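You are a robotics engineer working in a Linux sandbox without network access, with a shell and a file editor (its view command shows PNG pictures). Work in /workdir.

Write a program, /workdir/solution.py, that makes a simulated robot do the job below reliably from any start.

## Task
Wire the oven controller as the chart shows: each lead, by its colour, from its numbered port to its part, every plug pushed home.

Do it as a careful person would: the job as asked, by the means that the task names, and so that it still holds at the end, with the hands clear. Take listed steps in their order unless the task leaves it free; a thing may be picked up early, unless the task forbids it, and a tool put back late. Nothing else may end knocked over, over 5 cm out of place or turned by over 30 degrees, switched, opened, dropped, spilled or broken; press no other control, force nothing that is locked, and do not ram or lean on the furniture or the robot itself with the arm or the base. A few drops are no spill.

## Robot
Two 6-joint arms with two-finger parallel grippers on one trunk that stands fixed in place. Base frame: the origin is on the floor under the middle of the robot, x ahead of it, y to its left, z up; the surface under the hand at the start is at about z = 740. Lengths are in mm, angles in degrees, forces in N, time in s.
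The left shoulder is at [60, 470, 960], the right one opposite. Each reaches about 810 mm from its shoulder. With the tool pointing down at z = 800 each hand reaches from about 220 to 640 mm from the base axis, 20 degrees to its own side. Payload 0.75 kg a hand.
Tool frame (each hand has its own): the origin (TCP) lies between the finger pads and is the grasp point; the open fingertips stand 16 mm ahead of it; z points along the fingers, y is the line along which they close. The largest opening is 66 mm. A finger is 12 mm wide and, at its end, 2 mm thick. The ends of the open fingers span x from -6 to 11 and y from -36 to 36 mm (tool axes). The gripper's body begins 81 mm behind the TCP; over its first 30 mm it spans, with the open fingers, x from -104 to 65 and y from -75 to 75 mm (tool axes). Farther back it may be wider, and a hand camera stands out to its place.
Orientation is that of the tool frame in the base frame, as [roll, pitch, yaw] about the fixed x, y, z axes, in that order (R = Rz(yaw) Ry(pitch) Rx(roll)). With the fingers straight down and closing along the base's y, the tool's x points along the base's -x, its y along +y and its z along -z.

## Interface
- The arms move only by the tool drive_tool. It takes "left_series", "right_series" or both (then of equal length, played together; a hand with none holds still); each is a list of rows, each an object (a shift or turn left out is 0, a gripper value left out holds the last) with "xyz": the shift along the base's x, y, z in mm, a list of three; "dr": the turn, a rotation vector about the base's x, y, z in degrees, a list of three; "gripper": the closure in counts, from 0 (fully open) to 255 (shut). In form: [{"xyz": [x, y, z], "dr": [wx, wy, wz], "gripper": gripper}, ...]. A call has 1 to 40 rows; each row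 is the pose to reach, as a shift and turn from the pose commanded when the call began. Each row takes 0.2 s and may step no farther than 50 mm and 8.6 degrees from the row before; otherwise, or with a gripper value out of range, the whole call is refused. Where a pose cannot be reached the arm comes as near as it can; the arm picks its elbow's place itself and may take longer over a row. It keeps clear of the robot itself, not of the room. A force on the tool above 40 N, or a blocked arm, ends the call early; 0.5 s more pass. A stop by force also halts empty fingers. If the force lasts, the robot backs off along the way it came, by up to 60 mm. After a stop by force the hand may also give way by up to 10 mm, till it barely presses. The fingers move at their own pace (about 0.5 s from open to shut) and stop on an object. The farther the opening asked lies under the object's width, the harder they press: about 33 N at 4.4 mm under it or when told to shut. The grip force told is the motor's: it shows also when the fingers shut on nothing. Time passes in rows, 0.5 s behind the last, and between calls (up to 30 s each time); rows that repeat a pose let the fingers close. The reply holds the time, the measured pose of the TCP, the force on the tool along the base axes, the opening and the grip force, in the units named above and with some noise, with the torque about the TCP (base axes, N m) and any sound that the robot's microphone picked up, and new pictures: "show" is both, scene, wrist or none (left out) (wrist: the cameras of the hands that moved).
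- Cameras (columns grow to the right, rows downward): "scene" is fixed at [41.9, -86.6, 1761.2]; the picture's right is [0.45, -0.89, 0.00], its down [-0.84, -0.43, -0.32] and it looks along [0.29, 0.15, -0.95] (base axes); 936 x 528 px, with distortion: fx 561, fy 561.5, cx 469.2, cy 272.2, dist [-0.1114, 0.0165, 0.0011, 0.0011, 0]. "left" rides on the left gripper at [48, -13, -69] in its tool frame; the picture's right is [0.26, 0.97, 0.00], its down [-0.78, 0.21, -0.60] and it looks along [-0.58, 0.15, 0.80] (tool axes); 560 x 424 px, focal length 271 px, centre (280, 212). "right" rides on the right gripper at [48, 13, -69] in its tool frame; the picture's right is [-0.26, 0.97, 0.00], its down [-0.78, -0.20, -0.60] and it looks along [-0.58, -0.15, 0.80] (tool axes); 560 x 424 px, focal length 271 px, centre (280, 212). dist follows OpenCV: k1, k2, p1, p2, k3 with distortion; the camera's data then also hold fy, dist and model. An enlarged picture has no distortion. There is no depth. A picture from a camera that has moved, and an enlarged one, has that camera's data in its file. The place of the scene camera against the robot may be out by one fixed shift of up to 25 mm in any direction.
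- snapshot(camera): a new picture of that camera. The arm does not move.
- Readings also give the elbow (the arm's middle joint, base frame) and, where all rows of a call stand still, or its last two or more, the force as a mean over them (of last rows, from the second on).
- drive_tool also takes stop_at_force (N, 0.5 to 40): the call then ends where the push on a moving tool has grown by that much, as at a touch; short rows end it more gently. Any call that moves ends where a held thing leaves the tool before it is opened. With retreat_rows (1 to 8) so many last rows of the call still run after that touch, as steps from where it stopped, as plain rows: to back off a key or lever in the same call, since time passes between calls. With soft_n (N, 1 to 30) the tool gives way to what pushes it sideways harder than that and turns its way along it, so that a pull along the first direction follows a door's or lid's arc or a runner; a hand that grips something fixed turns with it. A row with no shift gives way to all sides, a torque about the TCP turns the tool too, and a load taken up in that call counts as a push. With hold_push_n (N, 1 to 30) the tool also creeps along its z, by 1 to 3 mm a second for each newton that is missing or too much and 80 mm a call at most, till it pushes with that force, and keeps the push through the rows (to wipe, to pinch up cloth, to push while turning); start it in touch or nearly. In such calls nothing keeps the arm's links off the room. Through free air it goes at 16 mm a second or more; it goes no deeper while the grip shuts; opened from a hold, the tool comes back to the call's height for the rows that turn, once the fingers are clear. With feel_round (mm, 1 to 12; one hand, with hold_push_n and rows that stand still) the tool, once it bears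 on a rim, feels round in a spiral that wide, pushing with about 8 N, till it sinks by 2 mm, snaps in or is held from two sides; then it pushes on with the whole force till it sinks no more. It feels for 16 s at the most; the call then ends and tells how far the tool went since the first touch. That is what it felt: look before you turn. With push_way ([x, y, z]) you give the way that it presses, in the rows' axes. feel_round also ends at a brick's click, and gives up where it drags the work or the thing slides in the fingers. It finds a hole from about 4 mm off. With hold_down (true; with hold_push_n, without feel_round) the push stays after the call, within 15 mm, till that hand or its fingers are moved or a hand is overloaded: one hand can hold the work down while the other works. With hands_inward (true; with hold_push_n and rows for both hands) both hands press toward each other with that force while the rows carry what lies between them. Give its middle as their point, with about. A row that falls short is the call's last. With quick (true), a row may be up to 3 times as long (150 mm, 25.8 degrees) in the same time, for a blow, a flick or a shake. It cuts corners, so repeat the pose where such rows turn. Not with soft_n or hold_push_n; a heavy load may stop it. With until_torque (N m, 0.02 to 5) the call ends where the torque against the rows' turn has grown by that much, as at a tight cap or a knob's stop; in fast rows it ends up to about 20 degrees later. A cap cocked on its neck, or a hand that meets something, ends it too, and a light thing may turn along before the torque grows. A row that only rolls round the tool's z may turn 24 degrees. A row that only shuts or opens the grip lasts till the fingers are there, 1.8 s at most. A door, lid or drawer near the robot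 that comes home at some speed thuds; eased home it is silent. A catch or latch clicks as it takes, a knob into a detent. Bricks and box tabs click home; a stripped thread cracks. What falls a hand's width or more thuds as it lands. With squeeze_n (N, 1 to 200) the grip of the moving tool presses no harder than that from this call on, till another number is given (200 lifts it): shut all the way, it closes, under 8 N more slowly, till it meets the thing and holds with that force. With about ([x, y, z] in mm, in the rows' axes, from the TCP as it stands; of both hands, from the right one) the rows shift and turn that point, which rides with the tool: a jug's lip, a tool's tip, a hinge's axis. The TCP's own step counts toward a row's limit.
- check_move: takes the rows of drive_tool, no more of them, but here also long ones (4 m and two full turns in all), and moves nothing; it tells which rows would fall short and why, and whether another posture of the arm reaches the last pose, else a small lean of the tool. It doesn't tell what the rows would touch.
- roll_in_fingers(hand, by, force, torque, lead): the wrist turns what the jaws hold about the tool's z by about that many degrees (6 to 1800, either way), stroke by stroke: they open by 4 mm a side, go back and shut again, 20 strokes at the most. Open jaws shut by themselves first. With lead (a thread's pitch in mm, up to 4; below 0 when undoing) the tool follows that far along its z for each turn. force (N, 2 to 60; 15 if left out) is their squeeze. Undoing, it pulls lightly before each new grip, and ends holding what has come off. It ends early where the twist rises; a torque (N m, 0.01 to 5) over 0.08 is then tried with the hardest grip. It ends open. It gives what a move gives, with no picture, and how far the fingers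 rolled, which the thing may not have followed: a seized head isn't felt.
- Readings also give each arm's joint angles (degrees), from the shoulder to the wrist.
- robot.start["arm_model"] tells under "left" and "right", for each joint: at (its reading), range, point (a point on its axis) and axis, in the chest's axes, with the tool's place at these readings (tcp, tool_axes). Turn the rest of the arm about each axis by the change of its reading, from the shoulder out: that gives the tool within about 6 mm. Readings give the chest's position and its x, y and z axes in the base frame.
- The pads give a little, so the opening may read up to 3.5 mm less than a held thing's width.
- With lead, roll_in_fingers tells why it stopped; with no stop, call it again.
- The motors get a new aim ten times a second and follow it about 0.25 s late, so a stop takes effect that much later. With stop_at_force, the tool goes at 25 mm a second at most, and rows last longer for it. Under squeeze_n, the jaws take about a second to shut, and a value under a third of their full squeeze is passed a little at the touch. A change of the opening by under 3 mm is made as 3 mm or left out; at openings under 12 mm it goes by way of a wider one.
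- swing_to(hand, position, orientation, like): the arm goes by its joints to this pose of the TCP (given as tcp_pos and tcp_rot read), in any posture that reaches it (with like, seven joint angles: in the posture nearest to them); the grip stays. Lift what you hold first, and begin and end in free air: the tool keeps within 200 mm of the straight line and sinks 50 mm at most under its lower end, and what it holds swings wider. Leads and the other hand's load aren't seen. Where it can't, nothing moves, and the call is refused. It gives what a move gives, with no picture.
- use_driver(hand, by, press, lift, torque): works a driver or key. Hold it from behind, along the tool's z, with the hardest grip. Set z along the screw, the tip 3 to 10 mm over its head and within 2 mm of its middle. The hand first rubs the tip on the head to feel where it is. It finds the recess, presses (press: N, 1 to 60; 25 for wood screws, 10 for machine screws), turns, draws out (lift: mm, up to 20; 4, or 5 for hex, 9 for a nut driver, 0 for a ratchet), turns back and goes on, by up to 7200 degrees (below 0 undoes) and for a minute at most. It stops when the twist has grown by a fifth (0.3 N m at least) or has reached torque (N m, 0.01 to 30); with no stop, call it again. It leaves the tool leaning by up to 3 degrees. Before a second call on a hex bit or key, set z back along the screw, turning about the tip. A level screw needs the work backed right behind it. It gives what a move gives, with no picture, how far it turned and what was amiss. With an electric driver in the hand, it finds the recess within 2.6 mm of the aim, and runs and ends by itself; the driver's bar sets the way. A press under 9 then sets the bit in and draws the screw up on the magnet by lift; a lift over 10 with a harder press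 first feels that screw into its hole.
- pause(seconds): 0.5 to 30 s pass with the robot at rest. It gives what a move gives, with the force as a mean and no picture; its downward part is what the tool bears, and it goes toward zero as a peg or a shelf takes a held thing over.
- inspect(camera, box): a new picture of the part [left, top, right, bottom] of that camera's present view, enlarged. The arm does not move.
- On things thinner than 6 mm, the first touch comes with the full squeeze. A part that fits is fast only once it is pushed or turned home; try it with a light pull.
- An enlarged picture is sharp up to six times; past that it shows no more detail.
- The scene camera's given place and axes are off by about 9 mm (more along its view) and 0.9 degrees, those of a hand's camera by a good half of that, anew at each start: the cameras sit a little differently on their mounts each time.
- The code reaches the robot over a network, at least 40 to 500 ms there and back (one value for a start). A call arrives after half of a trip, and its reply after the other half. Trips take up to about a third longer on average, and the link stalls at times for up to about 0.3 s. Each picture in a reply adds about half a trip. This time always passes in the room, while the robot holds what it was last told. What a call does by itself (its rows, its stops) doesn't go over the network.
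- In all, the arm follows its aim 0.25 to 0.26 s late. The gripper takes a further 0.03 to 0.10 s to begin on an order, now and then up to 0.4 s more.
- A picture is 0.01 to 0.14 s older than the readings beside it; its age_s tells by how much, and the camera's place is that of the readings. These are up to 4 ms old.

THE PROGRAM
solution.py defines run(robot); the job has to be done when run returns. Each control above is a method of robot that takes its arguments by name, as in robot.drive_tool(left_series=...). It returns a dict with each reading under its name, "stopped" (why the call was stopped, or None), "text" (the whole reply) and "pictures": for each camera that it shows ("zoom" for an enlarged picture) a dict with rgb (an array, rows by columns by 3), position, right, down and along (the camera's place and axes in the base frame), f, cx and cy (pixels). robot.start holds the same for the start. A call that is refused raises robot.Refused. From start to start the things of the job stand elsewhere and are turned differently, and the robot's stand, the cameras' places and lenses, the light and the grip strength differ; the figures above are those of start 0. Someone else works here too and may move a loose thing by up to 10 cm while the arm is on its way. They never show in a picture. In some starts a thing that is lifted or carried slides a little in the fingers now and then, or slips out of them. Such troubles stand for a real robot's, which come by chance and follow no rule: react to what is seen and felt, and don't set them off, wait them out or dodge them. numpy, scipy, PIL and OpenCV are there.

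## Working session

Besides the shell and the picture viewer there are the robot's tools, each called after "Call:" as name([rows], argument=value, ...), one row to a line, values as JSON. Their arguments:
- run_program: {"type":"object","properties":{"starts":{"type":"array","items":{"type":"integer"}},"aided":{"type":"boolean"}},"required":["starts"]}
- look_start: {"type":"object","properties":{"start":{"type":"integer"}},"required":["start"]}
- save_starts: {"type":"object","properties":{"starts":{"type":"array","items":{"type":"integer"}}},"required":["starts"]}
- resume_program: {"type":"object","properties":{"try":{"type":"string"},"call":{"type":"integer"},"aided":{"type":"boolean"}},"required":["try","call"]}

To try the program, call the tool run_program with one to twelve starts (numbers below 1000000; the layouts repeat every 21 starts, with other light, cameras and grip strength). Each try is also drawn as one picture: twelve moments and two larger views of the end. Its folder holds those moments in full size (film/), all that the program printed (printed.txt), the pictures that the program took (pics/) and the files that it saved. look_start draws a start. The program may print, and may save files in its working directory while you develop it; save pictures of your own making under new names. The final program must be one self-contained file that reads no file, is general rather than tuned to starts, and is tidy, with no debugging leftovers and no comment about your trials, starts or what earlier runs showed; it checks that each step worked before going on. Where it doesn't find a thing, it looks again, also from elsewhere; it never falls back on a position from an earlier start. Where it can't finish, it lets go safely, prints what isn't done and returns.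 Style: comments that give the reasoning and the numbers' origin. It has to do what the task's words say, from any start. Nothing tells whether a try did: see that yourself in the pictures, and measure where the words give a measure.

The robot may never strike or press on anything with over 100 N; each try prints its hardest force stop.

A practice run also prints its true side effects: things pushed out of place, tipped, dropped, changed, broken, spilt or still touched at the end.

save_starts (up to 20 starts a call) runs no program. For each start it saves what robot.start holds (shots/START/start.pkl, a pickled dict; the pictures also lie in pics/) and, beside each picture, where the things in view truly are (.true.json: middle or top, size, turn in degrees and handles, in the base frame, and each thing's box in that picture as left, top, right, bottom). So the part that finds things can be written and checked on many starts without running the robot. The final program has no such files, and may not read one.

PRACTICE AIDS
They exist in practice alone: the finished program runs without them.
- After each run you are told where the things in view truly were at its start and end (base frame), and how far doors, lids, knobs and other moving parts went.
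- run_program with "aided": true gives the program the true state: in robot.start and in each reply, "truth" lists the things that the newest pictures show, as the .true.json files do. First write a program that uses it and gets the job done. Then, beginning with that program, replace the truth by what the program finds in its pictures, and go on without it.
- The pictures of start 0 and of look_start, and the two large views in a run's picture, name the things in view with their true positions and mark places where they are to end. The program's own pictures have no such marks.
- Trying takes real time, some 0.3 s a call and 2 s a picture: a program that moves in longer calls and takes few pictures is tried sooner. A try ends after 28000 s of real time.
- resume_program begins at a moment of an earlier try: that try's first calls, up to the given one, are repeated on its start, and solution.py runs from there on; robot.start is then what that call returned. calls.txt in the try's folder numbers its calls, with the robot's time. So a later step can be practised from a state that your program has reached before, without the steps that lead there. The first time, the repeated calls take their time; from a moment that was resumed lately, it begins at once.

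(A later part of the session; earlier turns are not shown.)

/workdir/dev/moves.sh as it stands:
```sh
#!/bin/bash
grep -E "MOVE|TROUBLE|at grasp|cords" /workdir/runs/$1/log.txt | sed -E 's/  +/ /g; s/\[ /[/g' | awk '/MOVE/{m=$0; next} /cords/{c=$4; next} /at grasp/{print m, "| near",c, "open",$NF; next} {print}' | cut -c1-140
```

```bash
cd /workdir && cat src/h_job.py
```

```text
# ---------------------------------------------------------------- the job


class Job:
    MOST_MOVES, MOST_TROUBLES = 90, 20  # making way, walking and plugging in take about 25 moves

    def __init__(self, robot):
        self.robot = robot
        self.arms = [Arm(robot, side) for side in ("left", "right")]
        self.busy = set(self.arms)  # the arms that are not parked
        self.table = Table()
        self.chart = {}  # colour: its port and its part
        self.wired = {}  # socket: the colour of the plug in it
        self.snapped = set()  # the sockets whose plug was heard going home
        self.snags = Counter()  # how often each lead has held a hand back
        self.planner = None
        self.random = np.random.default_rng(0)

    # ------------------------------------------------------------ looking

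    def find_bearings(self):
        """Finds the board in the scene picture and then in each hand's, which also
        shows how the arm's readings are off."""
        scene = self.robot.start["pictures"]["scene"]
        for attempt in range(6):
            calibration = Calibration(*find_board(View(scene), attempt))
            for arm in self.arms:
                arm.calibration = calibration
            if all(arm.wake(attempt) for arm in self.arms):
                return
            for arm, side in zip(self.arms, (1, -1)):
                arm.go(inv(arm.board()) @ hand_pose((280 + 40 * (attempt % 2), side * (300 - 30 * attempt), 1000)))
            scene = self.robot.snapshot(camera="scene")["pictures"]["scene"]
        raise Trouble("the hand cameras do not find their fingers and the board")

    def use(self, arm):
        """Parks the other arm high over its own end of the table."""
        for other in self.busy - {arm}:
            place = np.array([-215, 450 if other.side == "left" else -590, 220])
            other.travel(hand_pose(place, other.facing(place)[1]))
        self.busy = {arm} - {None}

    def look(self, arm):
        view = arm.picture()
        located = arm.locate(view, self.wired)
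        top = TopView(view, arm.camera(), located)
        self.table.note(top)
        log('plugs', *[f'{p.colour[0]}{flat(p.pose).round()}' for p in self.table.plugs])
        return top

    def look_at(self, arm, place, height=Arm.TRAVEL_Z):
        self.use(arm)
        arm.travel(arm.outlook(place * [1, 1, 0], height), WIDEST)
        return self.look(arm)

    def nearest_arm(self, y):
        left, right = self.arms
        return left if carry(left.board(), y * Y)[1] > 0 else right

    def seek(self, colour):
        """Looks over the table, outward from where the lead was last, until its loose plugs are found."""
        near = self.table.last_y.get(colour, 0)
        for height in (200, 130):
            unseen = np.array([*product(range(TABLE_FRONT + 10, -20, 40), range(*TABLE_ENDS, 40), [0])])
            while len(unseen) and not self.planner.all_found(colour):
                place = unseen[np.argmin(np.linalg.norm(unseen - (-200, near, 0), axis=1))]
                top = self.look_at(self.nearest_arm(place[1]), place + self.random.uniform(-20, 20, 3), height)
                away = np.linalg.norm(unseen - place, axis=1)
                unseen = unseen[(away > 0) & ~(top.covers(unseen, 45) & (away < height))]
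        if not self.planner.all_found(colour):
            if self.planner.loose(colour):  # the missing plug may hang over the table's edge, or lie under cords
                move = self.planner.tow(colour, [pose((TABLE_FRONT - 60, near, 0))])
                self.carry_out(move, self.look_at(move.arm, move.plug.pose[:3, 3]))
            raise Trouble(f"a {colour} plug is nowhere to be seen")

    def survey(self):
        for arm, side in zip(self.arms, (1, -1)):
            for y in (150, 340):
                arm.travel(hand_pose((-215, carry(inv(arm.board()), side * y * Y)[1], 230)))
                self.look(arm)
        self.busy = set()  # each now stands well on its own side

    def review(self):
        """Looks at the waiting leads again: the one just wired may have dragged them along."""
        for plug in sorted(self.table.plugs, key=lambda plug: plug.pose[1, 3]):
            if self.planner.free_sockets(plug.colour) and not self.table.known(plug.colour, plug.pose):
                self.look_at(self.nearest_arm(plug.pose[1, 3]), plug.pose[:3, 3], 200)

    def look_up_chart(self):
        """Reads the chart over the top of the board, with the fingers raised out of the way."""
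        middle = np.array([250, 20, 150])
        for (x, y), (arm, side) in product(((310, 200), (380, 120), (400, 270)), zip(self.arms, (1, -1))):
            self.use(arm)
            place = carry(inv(arm.board()), (x, side * y, 1160))
            arm.travel(hand_pose(place, np.degrees(np.arctan2(*(middle - place)[1::-1])), 52))
            arm.locate(arm.picture(), self.wired)
            view = arm.enlarged(arm.camera(), middle, (150, 110))  # the card, with 100 mm to spare on each side
            mask_fingers(view, arm.mount, arm.opening)
            chart = read_chart(view, arm.camera())
            if chart:
                return chart
        raise Trouble("the chart could not be read")

    # ------------------------------------------------------------ handling

    def pick(self, move, top):
        """Lifts the plug. Gives the tool's pose in its frame, and whether other cords were near."""
        arm, colour = move.arm, move.plug.colour
        rolled = pose(roll=self.planner.lift(arm, move.plug.pose, Planner.hold(move.grip))[1])
        arm.go(shifted(move.plug.pose, 47 * Z) @ rolled @ Planner.hold(move.grip), opening=OPEN_TO_PICK)
        view = arm.picture()
        arm.locate(view, self.wired)
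        place = find_lying(view, arm.camera(), move.plug)
        if place is None:
            raise Trouble(f"the {colour} plug is not under the hand")
        cords = Cords(Plug(colour, place), [top, TopView(view, arm.camera())])
        along, aside = cords.way_in(self.random)
        log('cords', cords.near(), along, aside, cords.any_height.sum(), cords.low.sum())
        dump('cords.pkl', (NOW['call'], cords.any_height, cords.low, along, aside))
        hold = Planner.hold(move.grip, along)

        def over(height, aside=0):
            return place @ pose((0, aside, height)) @ rolled @ hold

        # The fingers come down shut and open just over the barrel. So they comb any
        # cord that hangs there aside, instead of closing round it together with the plug.
        arm.open_to(0)
        arm.go(over(40, aside), over(15, aside), pace=15)
        # Beside a close neighbour they open less, so that a tip goes down between the two.
        opening = np.clip(self.table.beside(move.plug, place @ pose(along * X)), 16, OPEN_TO_PICK)
        arm.open_to(opening)
        if apart(over(14), arm.tool()) > (opening - 2 * BARREL_RADIUS) / 5:
            arm.go(over(13))
        arm.go(over(0.5))
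        self.table.forget(move.plug)
        self.table.stir(colour)
        arm.open_to(0)
        log('at grasp', gap(arm.tool() @ inv(hold), place @ rolled), opening, arm.opening)
        if not arm.holds():
            raise Trouble(f"the fingers closed to {arm.opening} mm, not on the {colour} barrel")
        if cords.near():
            self.draw_out(arm, colour, place @ rolled, hold)
        return hold, cords.near()

    def draw_out(self, arm, colour, plug, hold):
        """Slides the held plug out from under other cords, as far as there is room. Backward frees
        its pin; forward leaves a cord behind the fingers. After a snag the other way is tried first."""
        def fits(place):
            tool = place @ hold
            return arm.strain(tool) + self.planner.room(tool, OPEN_TO_PICK) < 3 and carry(place, PIN_TIP * X)[0] < -10

        for way in np.roll((-1, 1), self.snags[colour]):
            places = [shifted(plug @ pose(way * far * X), 14 * Z) for far in (55, 40, 25, 0)]
            log('draw', way, [fits(p) for p in places])
            with suppress(HeldBack):
                return arm.creep(shifted(plug, 8 * Z) @ hold, next(filter(fits, places), places[-1]) @ hold)

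    def lay(self, arm, colour, hold, spot, wary=False):
        roll = Planner.LAY_ROLLS[self.planner.lay_costs(arm, spot, hold).argmin()]
        # A rolled hand has to stay so high that its lower finger can open over the table.
        down = shifted(spot, (1 + 13 * np.sin(np.radians(abs(roll)))) * Z) @ pose(roll=roll) @ hold
        arm.travel(shifted(down, 22 * Z), wary=wary)
        arm.go(down, pace=12)
        self.let_go(arm)
        self.table.last_y[colour] = spot[1, 3]
        self.planner.used.append((colour, spot))
        self.look_at(arm, spot[:3, 3])

    def plug_in(self, arm, colour, hold, socket, wary):
        """Lines the plug up by the hand's camera, which sees both it and the board, and pushes it in."""
        arm.travel(in_line(socket, -22, self.planner.entry(arm, socket, hold)[1]) @ hold, wary=wary)
        # The socket's mouth takes a pin that is 2 mm off; should it miss twice, the aim is varied.
        for aside in ((0, 0), (0, 0), (0, 1.5), (0, -1.5), (1.5, 0), (-1.5, 0)):
            hold = inv(arm.find_held(colour, inv(hold)))
            cost, roll = self.planner.entry(arm, socket, hold)
            log('entry', socket, cost, roll)
            if not np.isfinite(cost):
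                raise Trouble(f"the {colour} plug has shifted too far in the fingers")
            mouth = shifted(in_line(socket, 0, roll), (0, *aside))
            arm.go(shifted(mouth, -16 * X) @ hold)
            arm.locate(arm.picture(), self.wired)
            if self.push(arm, socket, mouth, hold, 0) > 6:
                self.wired[socket] = colour
                return self.let_go(arm)
            arm.go(shifted(mouth, -22 * X) @ hold, push=0)
        raise Trouble(f"the {colour} plug does not enter {socket}")

    def push(self, arm, socket, mouth, hold, touch, step=3.0, opening=None):
        """Pushes a plug on in short steps until it snaps home, and gives the depth reached. mouth is its
        pose at depth 0, touch the depth at which the push begins; there the fingers close to opening."""
        pads = carry(hold, ((TIP_FRONT + TIP_BACK) / 2, 0, TIP_Z - 4))[0] * X

        def depth():
            return carry(inv(mouth) @ arm.tool() @ inv(hold), pads)[0] - pads[0]

        def tool_at(deep, swing):
            roll, pitch = np.multiply(swing, max(0, deep - 13))
            return mouth @ pose(deep * X + pads, pitch=pitch, roll=roll) @ pose(-pads) @ hold

        # An elbow that stretches adds 20 N or more of friction to the force reading, which
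        # would trip the 40 N stop. So once the pin is 13 mm in, the hand swings a little about
        # the plug (degrees of roll and pitch a mm), just so that the elbow bends instead.
        swing = min(product((0, -0.25, 0.25, -0.5, 0.5), (0, 0.2, 0.42)), key=lambda swing: (
            arm.reading(tool_at(20, swing), tool_at(HOME, swing), 20) + 4 * abs(swing[0]) + 12 * swing[1]))
        log('swing', swing, arm.reading(tool_at(20, swing), tool_at(HOME, swing), 20))

        def go_to(deep, force=None):
            ways = arm.ways(tool_at(deep, swing), tool_at(deep + 10 if deep > 13 else deep - 10, swing))
            return arm.go(tool_at(deep, swing), ways=ways if deep > 13 else -ways, push=force)

        for short in (11, 6, 2):  # a run-up takes up the joints' play
            go_to(touch - short)
        if opening:
            arm.open_to(opening)
        force = 0.0
        for _ in range(30):
            before = depth()
            reply = go_to(before + step, force)
            log('PUSH', force, np.r_[depth(), (arm.tool() - tool_at(depth(), swing))[1:3, 3]], 0, reply.get('heard'), arm.force)
            if "snap" in (reply.get("heard") or ""):
                self.snapped.add(socket)
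                if not reply["stopped"]:  # it snaps up to 2 mm before the barrel meets the face
                    reply = go_to(depth() + 3, min(force + 3, 28))
                break
            on_the_face = depth() < min(5, before + 1) and force > 7
            if reply["stopped"] or depth() > HOME + 4 or force > 36 or on_the_face:
                break
            force = max(0, force + 1.2 * (before + step - depth()))  # the arm gives by a mm for 1.2 N
        if not reply["stopped"]:
            arm.go(arm.tool(), push=0)
        return depth()

    def press_home(self, socket, standing, step):
        """Pushes a plug that stands out by its shoulder, with the fingers round the
        sleeve: there it cannot slide through them. Near 20 degrees' lean their front edges are upright."""
        hold = grip_on_plug(18, -BARREL_HALF - 5)
        _, roll, k = min((*self.planner.entry(arm, socket, hold), k) for k, arm in enumerate(self.arms))
        arm, mouth, touch = self.arms[k], in_line(socket, 0, roll), HOME - standing
        behind = shifted(mouth, (touch - 14) * X) @ hold
        self.use(arm)
        arm.travel(shifted(behind, 25 * Z), OPEN_TO_LET_GO)
        arm.locate(arm.picture(), self.wired)
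        arm.go(behind)
        self.push(arm, socket, mouth, hold, touch, step, 2 * SLEEVE_RADII[1])
        self.let_go(arm)
        return arm

    def let_go(self, arm):
        """Opens and rises clear, first back along the fingers."""
        arm.open_to(max(OPEN_TO_LET_GO, arm.opening))
        clear = shifted(arm.tool(), -20 * arm.tool()[:3, 2])
        arm.go(clear, shifted(clear, 25 * Z), push=0)

    def carry_out(self, move, top):
        arm, colour = move.arm, move.plug.colour
        hold = Planner.hold(move.grip)
        try:
            hold, wary = self.pick(move, top)
            if move.socket is None:
                self.lay(arm, colour, hold, move.spot, wary)
            else:
                self.plug_in(arm, colour, hold, move.socket, wary)
        except Trouble as trouble:
            caught = isinstance(trouble, HeldBack)
            self.snags[colour] += caught
            self.planner.failures[colour, arm.side, move.grip] += 0.7
            self.put_down(move, hold, caught)
            raise

    def put_down(self, move, hold, caught):
        """Gets rid of the plug after a failure. If its cord is caught, only the way back is safe."""
        arm = move.arm
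        for spot in [self.planner.refuge(move), move.plug.pose @ pose((-15, 0, 4))][caught:]:
            if arm.holds() and (arm.tool() @ inv(hold))[2, 3] > 4 * BARREL_RADIUS:
                with suppress(HeldBack):
                    return self.lay(arm, move.plug.colour, hold, spot, wary=caught)
        self.let_go(arm)

    # ------------------------------------------------------------ checking

    def standing_out(self, top, socket):
        """How far the plug in this socket is from home, or None if the picture does not show it there."""
        def shows(points):
            return top.view.shows(top.view.pixels(top.camera, points)) & (points[:, 0] < 0.5)

        if top is None or not top.located:
            return None
        plug = find_barrel(top.view, top.camera, self.wired[socket], in_line(socket, HOME - 4), (9, 0.8, 1.5), shows, 0.6)
        log('seat', socket, None if plug is None else -BARREL_HALF - plug[0, 3])
        return None if plug is None else -BARREL_HALF - plug[0, 3]

    def secure(self, socket, arm, top=None):
        """Sees to it that this plug is home. One that has come out is struck off the wired ones.
        Gives the last view, which may serve for the next socket."""
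        standing = self.standing_out(top, socket)
        for presses, step in enumerate((4, 7, 10, 12, None)):
            for aside, height in ((0, 105), (45, 105), (-45, 105), (0, 150)):
                if standing is None:
                    top = self.look_at(arm, np.array([-55, SOCKETS[socket] + aside, 0]), height)
                    standing = self.standing_out(top, socket)
            if standing is None:
                self.table.last_y[self.wired.pop(socket)] = SOCKETS[socket]
                self.snapped.discard(socket)
                return top
            # The pictures tell the gap to about 1 mm, and a plug can stick 2 mm short.
            # So one that was not heard going home gets the benefit of the doubt only by and by.
            if standing < (2.5 if socket in self.snapped else (-np.inf, 1, 1.5, 2, 2)[presses]):
                self.snapped.add(socket)
                return top
            self.snapped.discard(socket)
            if step is not None:
                arm, standing = self.press_home(socket, standing, step), None
        raise Trouble(f"the plug in {socket} does not go home")

    def check_all(self):
        """Later leads may have tugged at earlier ones, so every plug is looked at again."""
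        top = None
        for socket in sorted(self.wired, key=SOCKETS.get):
            near = top is not None and abs(top.camera[1, 3] - SOCKETS[socket]) < 140
            top = self.secure(socket, self.nearest_arm(SOCKETS[socket]), top if near else None)

    # ------------------------------------------------------------ the whole

    def advance(self, colour, bay):
        """One move of this lead, planned again after fresh looks at where it ends and begins."""
        looked = top = None
        for looks in range(9):
            self.seek(colour)
            move = self.planner.next_move(colour, bay)
            log('MOVE', move.plug.colour, flat(move.plug.pose), move.arm.side, move.grip, move.socket or flat(move.spot), move.cost, bay and tuple(map(round, bay)))
            if move.spot is not None and looks < 3 and not self.table.known(colour, move.spot):
                looked = None
                self.look_at(move.arm, move.spot[:3, 3], 200)
            elif looked and self.busy == {looked.arm} == {move.arm} and apart(looked.plug.pose, move.plug.pose) < 25:
                self.carry_out(move, top)
                return move.socket and self.secure(move.socket, move.arm)
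            else:
                looked, top = move, self.look_at(move.arm, move.plug.pose[:3, 3])
        raise Trouble(f"the {colour} plugs do not lie still")

    def wire(self):
        self.find_bearings()
        self.survey()
        self.chart = self.look_up_chart()
        self.planner = Planner(self.arms, self.table, self.chart, self.wired)
        self.work()

    def work(self):
        troubles, colour = Counter(), None
        for _ in range(self.MOST_MOVES):
            try:
                open_leads = [lead for lead in self.chart if self.planner.free_sockets(lead)]
                if not open_leads:
                    self.check_all()
                    if len(self.snapped) == len(SOCKETS):
                        return
                    continue
                # A lead that keeps giving trouble waits until the others are done.
                least = min(troubles[lead] // 4 for lead in open_leads)
                hopeful = [lead for lead in open_leads if troubles[lead] // 4 == least]
                for colour in hopeful:
                    self.seek(colour)
                if all(map(self.planner.all_found, hopeful)):
                    colour, bay = self.planner.next_lead(hopeful)
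                    self.advance(colour, bay)
                    if not self.planner.free_sockets(colour):
                        self.review()
            except Trouble as trouble:
                print("Trying again:", trouble)
                log('TROUBLE', trouble)
                troubles[colour] += 1
                if sum(troubles.values()) > self.MOST_TROUBLES:
                    break

    def finish(self):
        """Takes the hands away and tells what is left undone."""
        for arm in self.busy:
            with suppress(Trouble):
                if arm.holds():
                    self.let_go(arm)
        with suppress(Trouble):
            self.use(None)
        undone = [socket for socket in SOCKETS if socket not in self.snapped]
        print(f"Not done: no plug is known to be home in {', '.join(undone)}." if undone else "All ten plugs are home.")


def run(robot):
    job = Job(robot)
    try:
        job.wire()
    except Trouble as trouble:
        print("Giving up:", trouble)
    job.finish()
```

```bash
cd /workdir && dev/moves.sh 024_start81 | cut -c1-170; grep -n "seat" runs/024_start81/log.txt | cut -c1-150; cat runs/024_start81/printed.txt | tail -30
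```

```text
[20 27s] MOVE green [-143.11 -394.55 -19.11] right (0, 0) [-112. -612. 0.] 5.78 (-1, 549) | near False open 12.6
[35 48s] MOVE green [-120.62 -356.62 51.05] right (0, 0) [-112. -564. -25.] 3.66 (-1, 549) | near True open 12.6
[72 93s] MOVE yellow [-114.48 -167.02 -27.77] right (8, 0) [-112. -468. 0.] 9.8 (-1, 445) | near False open 12.6
[90 120s] MOVE yellow [-105.71 -441.11 -45.12] right (0, 0) [-132. -492. -25.] 9.4 (-1, 445) | near False open 12.6
[105 142s] MOVE yellow [-82.38 -127.7 47.8 ] right (25, 0) [-112. -444. -25.] 7.16 (-1, 445) | near True open 12.2
[149 194s] MOVE blue [-93.4 -99.14 68.4 ] right (30, 0) [-212. -36. 0.] 8.33 None | near False open 12.2
[166 224s] MOVE blue [-214.86 -28.26 53.09] left (25, 0) port 1 5.9 None | near False open 12.6
[210 283s] MOVE blue [-210.43 -54.28 117.46] right (30, 0) GAS 2.64 None | near True open 12.6
[286 376s] MOVE red [-126.64 334.91 18.28] left (0, 0) [-112. 444. 0.] 6.62 (1, 339) | near False open 12.6
[301 396s] MOVE red [-107.48 291.91 -23.31] left (0, 0) [-112. 348. 0.] 3.84 (1, 339) | near False open 12.6
[320 419s] MOVE white [-86.69 188.03 24.43] left (8, 0) [-112. 276. -25.] 5.93 (1, 235) | near False open 12.6
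[336 442s] MOVE white [-64.96 149.88 -25.6 ] left (8, 0) [-232. 252. 25.] 6.42 (1, 235) | near False open 12.6
[355 472s] MOVE yellow [-114.68 -346.32 -88.83] right (25, 0) [-232. -36. 0.] 12.91 None | near False open 12.6
[376 506s] MOVE yellow [-169.18 -317.72 -82.19] right (30, 0) [-112. -132. 0.] 11.32 None | near False open 12.2
[392 537s] MOVE yellow [-242.08 -117.77 -58.21] left (25, 0) SONDA 8.71 None | near False open 12.6
[434 589s] MOVE yellow [-51.36 -41.11 -90.2 ] left (0, 180) [-112. 108. -55.] 11.9 None | near True open 12.6
[468 637s] MOVE yellow [-104.01 109.79 -28.69] left (20, 0) port 4 4.9 None | near False open 12.6
[569 768s] MOVE white [-228.38 252.45 22.05] left (30, 0) [-112. -84. -25.] 17.78 None | near False open 12.6
[587 795s] MOVE white [-116.87 257.99 63.17] left (0, 0) [-232. -12. 0.] 14.1 None | near False open 12.6
[605 827s] MOVE white [-119.25 -81.92 -9.92] right (30, 0) [-112. -252. 0.] 11.03 None | near False open 12.6
[621 851s] MOVE white [-217.64 -11.22 65.06] right (30, 0) port 5 7.56 None | near False open 12.2
[726 986s] TROUBLE the plug in port 5 does not go home
[728 988s] MOVE white [-106.44 -246.46 -39.96] right (20, 0) ALARME 2.57 None | near False open 12.6
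[775 1049s] MOVE green [-112.86 -564.01 -19.15] right (0, 0) [-212. -348. 0.] 20.45 None | near False open 12.6
[790 1072s] MOVE green [-117.5 -601.04 -39.7 ] right (0, 0) [-172. -420. 0.] 18.01 None | near False open 12.6
[807 1096s] MOVE green [-208.44 -350.73 35.41] right (0, 0) [-232. -108. -25.] 15.72 None | near True open 12.6
[851 1150s] MOVE green [-200.36 -359.7 -46.71] right (0, 0) [-212. -156. 0.] 12.56 None | near False open 12.2
[868 1180s] MOVE green [-254.02 -104.83 20.12] left (15, 0) [-112. 108. 0.] 10.76 None | near False open 12.6
[883 1204s] MOVE green [-203.11 -147.92 -64.77] left (30, 0) port 2 5.9 None | near True open 12.6
[943 1278s] MOVE green [-111.94 107.35 -4.61] left (20, 0) FONTE 2.72 None | near False open 12.6
[987 1332s] MOVE red [-110.67 348.67 -0.02] left (0, 0) [-112. 132. 0.] 15.44 None | near False open 12.6
[1003 1356s] MOVE red [-109.8 432.08 62.09] left (0, 0) [-112. 228. 0.] 12.37 None | near False open 12.6
[1020 1382s] MOVE red [-114.07 133.36 -38.51] left (8, 0) [-232. -60. 25.] 10.52 None | near False open 12.6
[1037 1408s] MOVE red [-131.45 195.59 45.16] left (30, 0) port 3 6.37 None | near False open 12.6
[1075 1460s] MOVE red [-243.09 -58.9 -63.75] right (20, 0) FAISCA 4.21 None | near False open 12.2
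525:[203 272s] seat port 1 0.12
685:[267 351s] seat GAS 0.16
1135:[430 584s] seat SONDA 0.73
1329:[505 682s] seat port 4 2.09
1383:[525 708s] seat port 4 1.81
1428:[542 730s] seat port 4 1.72
1467:[557 750s] seat port 4 1.76
1770:[661 900s] seat port 5 2.44
1824:[681 926s] seat port 5 2.75
1867:[697 946s] seat port 5 2.84
1908:[712 967s] seat port 5 2.83
1945:[726 986s] seat port 5 2.61
2052:[765 1034s] seat ALARME -0.11
2494:[941 1276s] seat port 2 -0.1
2604:[981 1323s] seat FONTE 0.16
2862:[1072 1453s] seat port 3 -0.88
2976:[1113 1510s] seat FAISCA -0.34
2984:[1115 1512s] seat ALARME -0.18
2985:[1115 1512s] seat FAISCA None
2994:[1117 1515s] seat FAISCA -0.43
2996:[1117 1515s] seat GAS -0.41
3007:[1119 1518s] seat port 5 2.67
3050:[1135 1539s] seat port 5 2.89
3093:[1151 1560s] seat port 5 2.3
3105:[1154 1568s] seat port 4 2.35
3107:[1154 1568s] seat port 3 0.05
3108:[1154 1568s] seat port 2 None
3119:[1156 1570s] seat port 2 -0.29
3121:[1156 1570s] seat port 1 -0.97
3122:[1156 1570s] seat SONDA None
3132:[1158 1573s] seat SONDA 0.97
3134:[1158 1573s] seat FONTE -0.31
Trying again: the plug in port 5 does not go home
All ten plugs are home.
```

```bash
cd /workdir && cat src/f_hand.py
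```

```text
class Trouble(Exception):
    """A step has not worked out; the plan is made anew from what is then seen."""


class HeldBack(Trouble):
    """A hand has not got where it was sent: something is in its way, or a cord is caught."""


class Arm:
    """One arm with its hand and camera. Poses are in the board's frame and true,
    that is, with the calibration's offsets taken in."""

    STIFFNESS = np.array([2.7, 4.0, 6.0, 1.1, 1.8, 1.3])  # N m a degree: the readings' torque over the joints' lag
    TRAVEL_Z = 120.0  # here the rail and the housing pass over the tallest knob

    def __init__(self, robot, side):
        self.robot, self.side, self.calibration = robot, side, None
        chest = frame(np.transpose(robot.start["chest axes"]), robot.start["chest position"])
        self.kinematics = Kinematics(robot.start["arm_model"][side], chest)
        self.play = Play()
        self.read(robot.start)
        self.aim = self.resting_aim()  # the pose last commanded, from which the rows count
        self.first_view = View(robot.start["pictures"][side])
        self.nominal = self.mount = inv(self.told) @ self.first_view.told

    def read(self, reply):
        axes = Rotation.from_euler("xyz", reply[self.side + "_tcp_rot"], degrees=True).as_matrix()
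        self.told = frame(axes, reply[self.side + "_tcp_pos"])
        self.joints = self.kinematics.inverse(self.told, np.array(reply[self.side + "_joint angles"])[TURNING])
        self.opening = reply[self.side + "_opening"]
        self.force = np.array(reply[self.side + "_contact_force"])

    def resting_aim(self):
        """The command that holds a hand at rest here, with each joint in the middle of its play."""
        slopes = self.kinematics.forward(self.joints)[1]
        return self.kinematics.forward(self.joints + self.play.lead(0, slopes))[0]

    def board(self):
        return self.calibration.board(self.side)

    def tool(self):
        true = self.joints + self.calibration.offsets(self.side, self.joints)
        return inv(self.board()) @ self.kinematics.forward(true)[0]

    def camera(self):
        return self.tool() @ self.mount

    def joints_for(self, goal, near):
        true = self.kinematics.inverse(self.board() @ goal, near)
        return true - self.calibration.offsets(self.side, near)

    def strain(self, goal):
        return self.kinematics.strain(self.board() @ goal)

    def ways(self, start, end):
        """The way each joint turns from one pose to the other."""
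        joints = self.joints_for(start, self.joints)
        return Play.ways(self.joints_for(end, joints) - joints)

    def reading(self, start, end, push):
        """The force that the motors will tell on this way: the push and their own friction."""
        slopes = self.kinematics.forward(self.joints_for(start, self.joints))[1]
        levers = np.vstack([slopes[:3], np.degrees(slopes[3:]) / 1000])
        friction = np.linalg.solve(levers.T, self.ways(start, end) * Play.HALF * self.STIFFNESS)
        return np.linalg.norm(friction[3:] + push * X)

    def holds(self):
        """The pads give, so a barrel of 14 mm reads as about 12.5."""
        return 10.5 < self.opening < 14

    def picture(self):
        picture = self.robot.snapshot(camera=self.side)["pictures"][self.side]
        view = View(picture)
        mask_fingers(view, self.mount, self.opening)
        record(self, view, picture)
        return view

    def enlarged(self, camera, point, half):
        """A picture of what lies within half (pixels across and down) of point; camera is in the same frame."""
        middle = np.clip(self.first_view.pixels(camera, point), half, self.first_view.size - half)
        box = [int(side) for side in np.r_[middle - half, middle + half]]
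        picture = self.robot.inspect(camera=self.side, box=box)["pictures"]["zoom"]
        record(self, View(picture), picture)
        return View(picture)

    def wake(self, attempt):
        """Finds the fingers and the board in a first picture; tells whether it could.
        Against a dark background the fingers show only in part, so a better view is tried first."""
        view = View(self.robot.snapshot(camera=self.side)["pictures"][self.side])
        mount, share = find_mount(view, self.nominal, self.opening, attempt)
        if share < 0.88 - 0.05 * attempt:
            return False
        self.mount = mount
        mask_fingers(view, mount, self.opening)
        return self.locate(view, ())

    def find_held(self, colour, expected):
        """The held plug's pose in the tool's frame, from an enlarged picture of the fingertips."""
        view = self.enlarged(self.mount, expected[:3, 3], (106, 80))
        held = find_barrel(view, self.mount, colour, expected, (4, 2.5, 8),
                           lambda points: clear_of_fingers(points, self.mount[:3, 3], self.opening), 0.42)
        if held is None:
            raise Trouble(f"the {colour} plug does not sit well in the fingers")
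        return held

    def locate(self, view, wired):
        """Improves the calibration with what the picture shows of the board. Tells whether it could."""
        camera, slopes, prior = self.calibration.predict(self)
        empty = [name for name in SOCKETS if name not in wired]
        start, least = np.zeros(6), 20
        if np.sqrt(np.trace(prior[:3, :3])) > 1.0:  # degrees; too vague to go for the nearest edges
            root, score = np.linalg.cholesky(prior), board_score(view, camera)
            best, _ = search(lambda z: score(z @ root.T) - 0.5 * (z ** 2).sum(1), np.ones(6),
                             [(1, 2000), (0.4, 800), (0.2, 400), (0.1, 300), (0.05, 300)])
            start, least = root @ best, 100
        # A true match finds 85 % of the outline or more. One that has locked
        # on to neighbouring edges finds less, and is then tried from other starts.
        fits = []
        for scatter in np.random.default_rng(0).normal(size=(8, 6)) * [0.2, 0.2, 0.2, 4, 3, 3]:
            fits.append(Fit([view], lambda eye: board_outline(eye, empty), lambda x: nudge(camera, x), prior,
                            (12, 8, 5, 3, 2, 2) if fits else (7, 5, 3, 2, 2), start + scatter * bool(fits)))
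            if fits[-1].share > 0.85:
                break
        fit = max(fits, key=lambda fit: fit.found)
        good = fit.found >= least and fit.share > 0.7
        log('locate', self.side, fit.x, fit.found, fit.share, good, len(fits))
        if good:
            self.calibration.update(slopes, prior, fit)
        return good

    def send(self, aims, opening=None):
        """Drives through commanded poses. Gives the reply; its "stopped" tells of an early end."""
        steps = []
        for before, aim in zip([self.aim] + aims, aims):
            change = gap(aim, before)
            count = int(max(np.linalg.norm(change[3:]) / 48, np.linalg.norm(change[:3]) / 8.3)) + 1
            steps += [nudge(before, change * k / count) for k in range(1, count + 1)]
        grip = {} if opening is None else {"gripper": int(round(255 * (1 - opening / WIDEST)))}
        for first in range(0, len(steps), 40):
            changes = [gap(step, self.aim) for step in steps[first:first + 40]]
            rows = [{"xyz": change[3:].tolist(), "dr": change[:3].tolist(), **grip} for change in changes]
            try:
                reply = self.robot.drive_tool(**{self.side + "_series": rows})
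            except self.robot.Refused as refusal:
                raise Trouble(f"a move was refused: {refusal}") from refusal
            self.read(reply)
            self.aim = nudge(self.aim, changes[-1])
            log('send', self.side, len(rows), self.tool()[:3, 3], 'q', self.joints.round(), 'lag', self.kinematics.inverse(self.aim, self.joints) - self.joints, 'F', self.force, self.opening, reply['stopped'] or '', *[l for l in reply['text'].split('\n') if 'heard' in l])
            if reply["stopped"] or "out of reach" in reply["text"] or apart(self.aim, self.told) > 70:
                self.aim = self.resting_aim()  # the robot has given up the pose that was asked
                self.play.doubt()
                break
        return reply

    def go(self, *goals, pace=35.0, ways=None, push=None, opening=None, within=25.0):
        """Straight lines through the goals, pace mm a row, each joint commanded
        ahead by its play in the way it turns (or in the given ways). With push, a
        force along x in N, the hand is in touch with something: each joint then also gets
        the command that its share of that load bends out of it, so the hand stays in line."""
        here, joints, aims = self.tool(), self.joints, []
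        first = joints
        for goal in goals:
            change = gap(goal, here)
            count = int(max(np.linalg.norm(change[3:]) / pace, np.linalg.norm(change[:3]) / 6)) + 1
            for k in range(1, count + 1):
                before, joints = joints, self.joints_for(nudge(here, change * k / count), joints)
                turning = Play.ways((joints - before) * count) if ways is None else ways
                slopes = self.kinematics.forward(joints)[1]
                lead = self.play.lead(turning, slopes)
                if push is not None:
                    lead += np.degrees(slopes[3:].T) / 1000 @ self.board()[:3, 0] * push / self.STIFFNESS
                aims.append(self.kinematics.forward(joints + lead)[0])
            here = goal
        reply = self.send(aims + aims[-1:], opening)
        log('   miss', gap(self.tool(), here))
        if push is None:
            held_back = apart(here, self.tool()) > within
            if apart(self.aim, aims[-1]) < 0.01 and not (held_back and self.holds()):  # a cord's pull is not to be learnt
                if held_back:
                    self.play.doubt()  # it may be the play that is wrong, and not the hand that is caught
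                moved = (self.joints - first) * turning > 0.03
                lags = self.kinematics.inverse(self.aim, self.joints) - self.joints
                self.play.learn(turning if ways is None else turning * moved, slopes, lags, np.linalg.norm(joints - first))
            if held_back or reply["stopped"]:
                raise HeldBack(f"the {self.side} hand was held back")
        return reply

    def creep(self, *goals):
        """A call for each 20 mm, so that a cord drawing taut is felt before
        it is tugged. The hand then goes back the way it came."""
        trail = [self.tool()]
        try:
            for goal in goals:
                start, change = trail[-1], gap(goal, trail[-1])
                count = int(np.linalg.norm(change[3:]) / 20) + 1
                for k in range(1, count + 1):
                    trail.append(nudge(start, change * k / count))
                    self.go(trail[-1], within=10)
        except HeldBack:
            self.go(*trail[-2::-1])
            raise

    def facing(self, place):
        """The level way from the shoulder to place, and its heading."""
        way = unit((place - carry(inv(self.board()), self.kinematics.shoulder)) * [1, 1, 0])
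        return way, np.degrees(np.arctan2(way[..., 1], way[..., 0]))

    def travel(self, goal, opening=None, wary=False):
        """Up, across and down to goal. A long turn goes by way of facing outward,
        as the other way round would wind the wrist up."""
        start, end = (shifted(T, max(self.TRAVEL_Z - T[2, 3], 0) * Z) for T in (self.tool(), goal))
        first, last = (wrapped(heading_of(T @ FINGERS_DOWN) - self.facing(T[:3, 3])[1]) for T in (start, end))
        between = spaced([*start[:3, 3], first], [*end[:3, 3], last], int(abs(last - first) / 100))
        way = [start, *(hand_pose(place, self.facing(place)[1] + turned) for *place, turned in between), end]
        way = [T for T in way if min(np.abs(gap(T, other)).max() for other in (self.tool(), goal)) > 10]
        if wary:
            self.creep(*way, goal)
        else:
            self.go(*way, goal, pace=45, opening=opening)

    def outlook(self, place, height):
        """A pose from which place shows in the half of the picture that the fingers
        leave free: between straight under the camera and 35 degrees ahead."""
        way, heading = self.facing(place)
        poses = []
        for back, lean in ((0.2, 0), (0.4, 0), (0.6, 8), (0.8, 15), (1.1, 25)):
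            x, y, _ = place - back * height * way
            poses.append(hand_pose((min(x, -45), y, height), heading, lean))
        return poses[np.argmin(self.strain(np.array(poses)) + 0.3 * np.arange(len(poses)))]

    def open_to(self, opening):
        self.send([self.aim], opening)
```

```bash
cd /workdir && cat src/g_plan.py
```

```text
# ---------------------------------------------------------------- planning

OPEN_TO_PICK, OPEN_TO_LET_GO = 28.0, 22.0  # mm; 7 and 4 mm of air beside the barrel
CORD = 420.0  # its length
TABLE_FRONT, TABLE_ENDS = -290, (-670, 600)  # x and y in the board's frame


class Table:
    """What the hand cameras last saw lying in front of the board."""

    def __init__(self):
        self.plugs = []  # the newest first
        self.last_y = {}  # colour: where to begin looking for a plug that has gone missing
        self.colours = {colour: np.zeros(TopView.SHAPE, np.float32) for colour in COLOURS}
        self.fresh = {colour: np.zeros(TopView.SHAPE, np.float32) for colour in COLOURS}  # seen since that lead moved

    def note(self, top):
        found = top.plugs()

        def gone(old):
            return (any(new.colour == old.colour and apart(old.pose, new.pose) < 15 for new in found)
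                    or top.shows(old.pose) and top.plug_score(old.colour, flat(old.pose))[0] < 0.6)
        for old in filter(gone, self.plugs):
            self.forget(old)
        self.plugs = found + self.plugs
        for colour, shares in top.colours.items():
            self.colours[colour][top.seen] = shares[top.seen]
            self.fresh[colour][top.seen] = 1

    def stir(self, colour):
        """This lead is being moved, so where its cord was tells nothing any more."""
        self.colours[colour][:] = self.fresh[colour][:] = 0

    def known(self, colour, spot):
        """Whether this spot has been seen since any of the other leads moved."""
        corners = list(product((-15, 15), repeat=2))
        return all(TopView.at(seen, flat(spot), corners).min() > 0.5
                   for other, seen in self.fresh.items() if other != colour)

    def others(self, plug):
        return [other for other in self.plugs if apart(other.pose, plug.pose) > BARREL_RADIUS]

    def forget(self, plug):
        self.plugs = self.others(plug)
        self.last_y[plug.colour] = plug.pose[1, 3]

    def beside(self, plug, place):
        """How far to either side of place, which is on this plug, the axis of another one passes."""
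        axis = spaced(SLEEVE_END * X, PIN_TIP * X, 12)
        points = [point for other in self.others(plug) for point in carry(inv(place) @ other.pose, axis)]
        return min((abs(y) for x, y, _ in points if abs(x) < 10), default=np.inf)

    def clutter(self, colour, places, xs, ys):
        """The part of this patch of a plug's frame that other leads cover, for each place."""
        others = np.max([shares for other, shares in self.colours.items() if other != colour], axis=0)
        return TopView.at(others, places, [(x, y) for x in xs for y in ys]).mean(1)


def threat(places, socket, other):
    """0 to 1 for plugs lying at these places: how much the cord from socket to other
    is in the way. It runs like a Bezier arch, 130 mm deep over a span of 320 and 165
    over 225, and hangs in the air for the first 100 mm, where it would come between the fingers."""
    t, span = np.linspace(-0.05, 0.5, 12), SOCKETS[other] - SOCKETS[socket]
    x = SLEEVE_END - BARREL_HALF - 4 * (250 - 0.38 * abs(span)) * t * (1 - t)
    y = SOCKETS[socket] + span * t * t * (3 - 2 * t)
    away = np.hypot(places[..., :1] - x, places[..., 1:2] - y) / (18 + 20 * t)
    return (np.interp(t, (0.2, 0.35), (1, 0.5)) * np.exp(-0.5 * away ** 2)).max(-1)


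Move = namedtuple("Move", "cost plug arm grip socket spot")  # to the socket, or else to the spot
Bay = namedtuple("Bay", "side edge")  # the table from side * y = edge outward; side 1 is the left


class End:
    """The places where one end of a lead can be, the present one first: what it costs to
    put it there and to take it from there in each way, and to leave it there for good."""

    def __init__(self, places, putting, taking, leaving, seated):
        self.places, self.leaving, self.seated = np.array(places), np.array(leaving), np.array(seated)
        self.putting, self.taking = np.float32(putting), np.float32(taking)


class Planner:
    """Chooses the next move. Neither arm reaches far past the middle and a cord is short, so
    a lead walks to its sockets plug by plug, and changes hands on the table. Costs are in
    units of strain."""

    # The hand's lean, and its heading against the plug's. Leaning lifts the hand's body over the boxes.
    GRIPS = [*product((0, 8, 15, 20, 25, 30), [0]), *product((0, 15), (180, -180))]
    LAY_ROLLS = (0, -10, 10, -20, 20)
    MOVE = 2.5  # the cost of any move
    # Spots keep 58 mm from the table's edges, and so far from the face that the hand clears the boxes.
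    XS, YS = range(TABLE_FRONT + 58, -111, 20), range(TABLE_ENDS[0] + 58, TABLE_ENDS[1] - 58, 24)

    def __init__(self, arms, table, chart, wired):
        self.table, self.chart, self.wired = table, chart, wired
        self.failures = Counter()  # for each lead, arm and grip
        self.used = []  # the colour and the spot of each plug that was laid down
        self.farthest = {}  # for each lead that was moved and each side: how far out both its plugs have been
        self.spots = np.array([pose((x, y, BARREL_RADIUS), heading)
                               for x, y, heading in product(self.XS, self.YS, (0, -25, 25, -55, 55))])
        self.ways = [(arm, grip) for arm in arms for grip in self.GRIPS]
        self.laying = self.winding(self.spots) + [self.lay_costs(arm, self.spots, self.hold(grip)).min(0)
                                                  for arm, grip in self.ways]
        self.picking = {side: self.pick_costs(side) for side in (-1, 1)}

    # ------------------------------------------------------------ what the arms can do

    @staticmethod
    def hold(grip, along=-2.0):
        return grip_on_plug(grip[0], along, grip[1])

    def winding(self, plugs):
        """For each way, infinite for the plugs that it holds only after a whole turn of the wrist.
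        Carrying a plug from one side of that limit to the other would twist a loop into its cord."""
        turned = [heading_of(plugs) + grip[1] - arm.facing(plugs[..., :3, 3])[1] for arm, grip in self.ways]
        return np.where(np.abs(turned) > 180, np.inf, 0)

    def lay_costs(self, arm, spots, hold):
        """For each roll about the plug's axis, which lets an arm reach farther sideways."""
        return np.array([arm.strain(spots @ pose(roll=roll) @ hold) + (roll / 28) ** 2 for roll in self.LAY_ROLLS])

    def pick_costs(self, side):
        """For each way and spot. The cord is stiff enough to swing a plug that is
        let go by up to 60 degrees, towards pointing away from its partner."""
        costs = np.array([self.winding(plugs) + [arm.strain(plugs @ self.hold(grip)) for arm, grip in self.ways]
                          for plugs in (self.spots @ pose(heading=side * swing) for swing in (5, 30, 55))])
        return np.minimum(costs, costs.min(0) + 2 * self.MOVE).mean(0)

    def room(self, tool, opening):
        """A cost for the hand coming within 10 mm of the board or its plugs."""
        free = clearance(tool, hand_points(opening), self.wired)
        return np.inf if free < 2 else (max(0, 10 - free) / 6) ** 2

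    def lift(self, arm, plug, hold):
        """The cost of picking up with this hold on the plug, and the best roll. A roll
        takes the wrist off straight, but one fingertip then slides on the table."""
        options = [(np.inf, 0)]
        for roll in (0, -12, 12):
            tool = plug @ pose(roll=roll) @ hold
            cost = arm.strain(np.array([tool, shifted(tool, 45 * Z)])).max() + (roll / 12) ** 2
            if cost < min(options)[0]:
                options.append((cost + self.room(tool, OPEN_TO_PICK), roll))
        return min(options)

    def lifting(self, plug):
        """The cost of picking this plug up in each way; one that has failed before is dearer."""
        return self.winding(plug.pose) + [self.lift(arm, plug.pose, self.hold(grip))[0]
                                          + self.failures[plug.colour, arm.side, grip] for arm, grip in self.ways]

    def entry(self, arm, socket, hold):
        """The cost of plugging in with this hold on the plug, and the best roll."""
        options = [(np.inf, 0)]
        for roll in range(-35, 36, 7):
            before, home = (in_line(socket, depth, roll) @ hold for depth in (-25, HOME))
            cost = 2.5 * (arm.strain(np.array([before, home])).max() + (roll / 28) ** 2)
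            if cost < min(options)[0]:
                options.append((cost + self.room(home, OPEN_TO_LET_GO), roll))
        return min(options)

    # ------------------------------------------------------------ which lead is next

    def free_sockets(self, colour):
        return sorted((socket for socket in self.chart[colour] if socket not in self.wired), key=SOCKETS.get)

    def loose(self, colour):
        """The lead's loose plugs as far as they are known, from right to left like its free sockets."""
        newest = [plug for plug in self.table.plugs if plug.colour == colour][:len(self.free_sockets(colour))]
        return sorted(newest, key=lambda plug: plug.pose[1, 3])

    def all_found(self, colour):
        return len(self.loose(colour)) == len(self.free_sockets(colour))

    def hooked(self, colour, side):
        """Whether this lead has come back from this side, or gets nowhere. Then
        it hangs on another, and pulling it away again would only tighten the tangle."""
        out = min(side * plug.pose[1, 3] for plug in self.loose(colour))
        moves = sum(lead == colour for lead, _ in self.used)
        if moves:
            self.farthest[colour, side] = max(out, self.farthest.get((colour, side), out))
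        return moves >= 6 or out < self.farthest.get((colour, side), out) - 40

    def staging(self, order):
        """A loose plug that gets under a wired cord links with it when it is lifted. So each
        lead has to wait clear of the stretch of table that those before it will use.
        Gives the effort for this order, and a bay for each lead that has to make way."""
        ys = {colour: np.array([plug.pose[1, 3] for plug in self.loose(colour)]) for colour in order}
        effort, bays, edges = 0, {}, {1: -np.inf, -1: -np.inf}
        for rank, colour in enumerate(order):
            effort += 10 * rank * (len(ys[colour]) == 1)  # what is begun is finished first
            side = 1 if ys[colour].mean() > ys[order[0]].mean() else -1
            out, hooked = np.sort(side * ys[colour]), self.hooked(colour, side)
            effort += 10 * sum(side * ys[earlier].mean() > out.mean() for earlier in order[:rank])  # nor does any pass another
            if out[0] < edges[side] - 20:  # plugs do not stay quite where they are laid
                if not hooked:
                    bays[colour] = Bay(side, edges[side])
                parked = np.maximum(out, edges[side] + 52 * np.arange(len(out)))
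                effort += (4 if hooked else 1) * np.sum((parked > out + 20) + (parked - out) / 200)
                effort += max(0, parked[-1] - max(side * y for y in self.YS)) / 20
                edges[side] = parked[-1] + 52
            for side in edges:
                edges[side] = max(edges[side], *side * ys[colour], *(side * SOCKETS[name] + 50 for name in self.chart[colour]))
        return effort, bays

    def next_lead(self, colours):
        """Of these, the lead to move next, and its bay if it only makes way. The outermost goes first."""
        order = min(permutations(colours), key=lambda order: self.staging(order)[0])
        bays = self.staging(order)[1]
        log('order', order, bays, [(c, s) for c in colours for s in (1, -1) if self.hooked(c, s)])
        return bays.popitem() if bays else (order[0], None)

    # ------------------------------------------------------------ the moves of one lead

    def untidiness(self, colour):
        """For each spot: cords under the plug or the fingers, other plugs near, a cord left askew or hanging
        off the table. A spot that this lead has used before gets dearer, so that no plan goes round in circles."""
        places = flat(self.spots)
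        cost = 8 * self.table.clutter(colour, places, np.arange(-24, 44, 4), np.arange(-12, 13, 4))
        cost += 8 * self.table.clutter(colour, places, np.arange(-12, 13, 3), np.arange(-21, 22, 3))
        for sockets in self.chart.values():
            if all(socket in self.wired for socket in sockets):
                cost += 3 * np.maximum(*(threat(places, *ends) for ends in permutations(sockets)))
        along = np.array([[x, 0, 0, 1] for x in (-40, -10, 15, 40)], float).T
        for other in self.table.plugs:
            offsets = (self.spots @ along)[..., None] - (other.pose @ along)[:, None]
            cost += (np.maximum(0, 45 - np.linalg.norm(offsets, axis=1).min((1, 2))) / 10) ** 2
        for lead, spot in self.used:
            cost += (lead == colour) * np.exp(-((places - flat(spot))[:, :2] ** 2).sum(1) / 30 ** 2)
        return cost + (places[:, 2] / 60) ** 2 + (np.maximum(0, -195 - places[:, 0]) / 50) ** 2

    def end(self, colour, socket, side, untidy, bay):
        """The End of a lead that belongs in this socket."""
        never = np.full(len(self.ways), np.inf)
        if socket in self.wired:
            return End([in_line(socket)], np.c_[never], np.c_[never], [0], [True])
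        plug = self.loose(colour)[self.free_sockets(colour).index(socket)]
        goal = [SOCKETS[name] for name in self.chart[colour]] if bay is None else bay.side * (bay.edge + np.r_[0, 60])
        (_, y, heading), ys = flat(self.spots).T, [plug.pose[1, 3], *goal]
        keep = ((min(ys) - 70 < y) & (y < max(ys) + 70) & (side * heading > -40)
                & (untidy + self.laying.min(0) < 8))
        places = np.array([plug.pose, in_line(socket), *self.spots[keep]])
        # A lean of 25 degrees clears the boxes best and still lets the camera see the socket.
        entering = [np.inf if grip[1] or bay else self.entry(arm, socket, self.hold(grip))[0] + ((grip[0] - 25) / 20) ** 2
                    for arm, grip in self.ways]
        seated = np.arange(len(places)) == 1
        leaving = np.where(seated, 0, np.inf)
        if bay:  # at its edge, and so far forward that the cord stays on the table
            x, y, _ = flat(places).T
            past = bay.side * y - bay.edge
            leaving = np.maximum(past / 100, -past / 2) + np.maximum(0, max(self.XS) - x) / 50
        return End(places, self.MOVE + np.c_[never, entering, (self.laying + untidy)[:, keep]],
                   np.c_[self.lifting(plug), never, self.picking[side][:, keep]], leaving, seated)

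    @staticmethod
    def cord_costs(mover, partner, side, sockets):
        """For mover arriving at each place while partner is at each of its own. The cord needs some of
        its length for its bends: past 340 mm it tugs at a seated partner, or drags a loose one along.
        Near the table's edge, where the cord hangs over, it does so sooner and could pull the plug off.
        Swapping the ends over would twist a loop into the cord, so mover keeps to its side."""
        tails = [(end.places @ np.r_[SLEEVE_END, 0, 0, 1])[:, :2] for end in (mover, partner)]
        offset = tails[0][:, None] - tails[1]
        length = np.linalg.norm(offset, axis=2)
        tug = np.where(length > 345, np.inf, (np.maximum(0, length - 300) / 45) ** 2)
        slack = np.interp(partner.places[:, 0, 3] - TABLE_FRONT, (20, 110), (240, 320))
        cost = np.where(partner.seated, tug, (np.maximum(0, length - slack) / 25) ** 2)
        cost += np.clip((45 - side * offset[..., 1]) / 15, 0, 3.5) ** 2
        cost[mover.seated] += 3 * threat(flat(partner.places), *sockets)
        cost[:, partner.seated] += 3 * threat(flat(mover.places), *sockets[::-1])[:, None]
        cost[np.ix_(mover.seated, partner.seated)] = 0
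        return np.float32(cost)

    def next_move(self, colour, bay=None):
        """The first move of the lead's cheapest way into its sockets, or into the bay. It is
        found backward from the goal, over all pairs of places of the two ends."""
        sockets, untidy = sorted(self.chart[colour], key=SOCKETS.get), self.untidiness(colour)
        right, left = (self.end(colour, socket, side, untidy, bay) for socket, side in zip(sockets, (-1, 1)))
        to_go = np.float32(right.leaving[:, None] + left.leaving)
        ends = [(right, sockets[0], to_go, self.cord_costs(right, left, -1, sockets)),
                (left, sockets[1], to_go.T, self.cord_costs(left, right, 1, sockets[::-1]))]
        for end, _, rest, cord in ends * 5:
            arriving = rest + cord
            for putting, taking in zip(end.putting, end.taking):
                np.minimum(rest, taking[:, None] + (putting[:, None] + arriving).min(0), out=rest)
        moves = []
        for plug, (end, socket, rest, cord) in zip(self.loose(colour), (e for e in ends if e[1] not in self.wired)):
            costs = end.taking[:, :1] + end.putting + (rest + cord)[:, 0]
            way, place = np.unravel_index(costs.argmin(), costs.shape)
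            goal = (socket, None) if end.seated[place] else (None, end.places[place])
            moves.append(Move(costs.min(), plug, *self.ways[way], *goal))
        move = min(moves, key=lambda move: move.cost)
        if not np.isfinite(move.cost):
            move = self.tow(colour, [plug.pose for plug in self.loose(colour)])
        return move

    def tow(self, colour, strays):
        """For a lead with a plug out of reach, at one of these places: a move
        of the other plug that draws it forward by the cord."""
        for plug, stray in product(self.loose(colour), strays):
            span = np.linalg.norm((self.spots - stray)[:, :3, 3], axis=1)
            costs = (self.lifting(plug)[:, None] + self.laying + self.untidiness(colour)
                     + ((span - CORD) / 20) ** 2 - self.spots[:, 0, 3] / 10)
            way, place = np.unravel_index(costs.argmin(), costs.shape)
            if stray is not plug.pose and np.isfinite(costs.min()):
                return Move(costs.min(), plug, *self.ways[way], None, self.spots[place])
        for plug in self.loose(colour):
            self.table.forget(plug)  # it may have been seen wrongly
        raise Trouble(f"no hand can get at the {colour} plugs")

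    def refuge(self, move):
        """A clear spot near where this move's plug lay."""
        away = np.linalg.norm((self.spots - move.plug.pose)[:, :3, 3], axis=1)
        laying = self.laying[self.ways.index((move.arm, move.grip))]
        return self.spots[np.argmin(laying + self.untidiness(move.plug.colour) + away / 25)]
```

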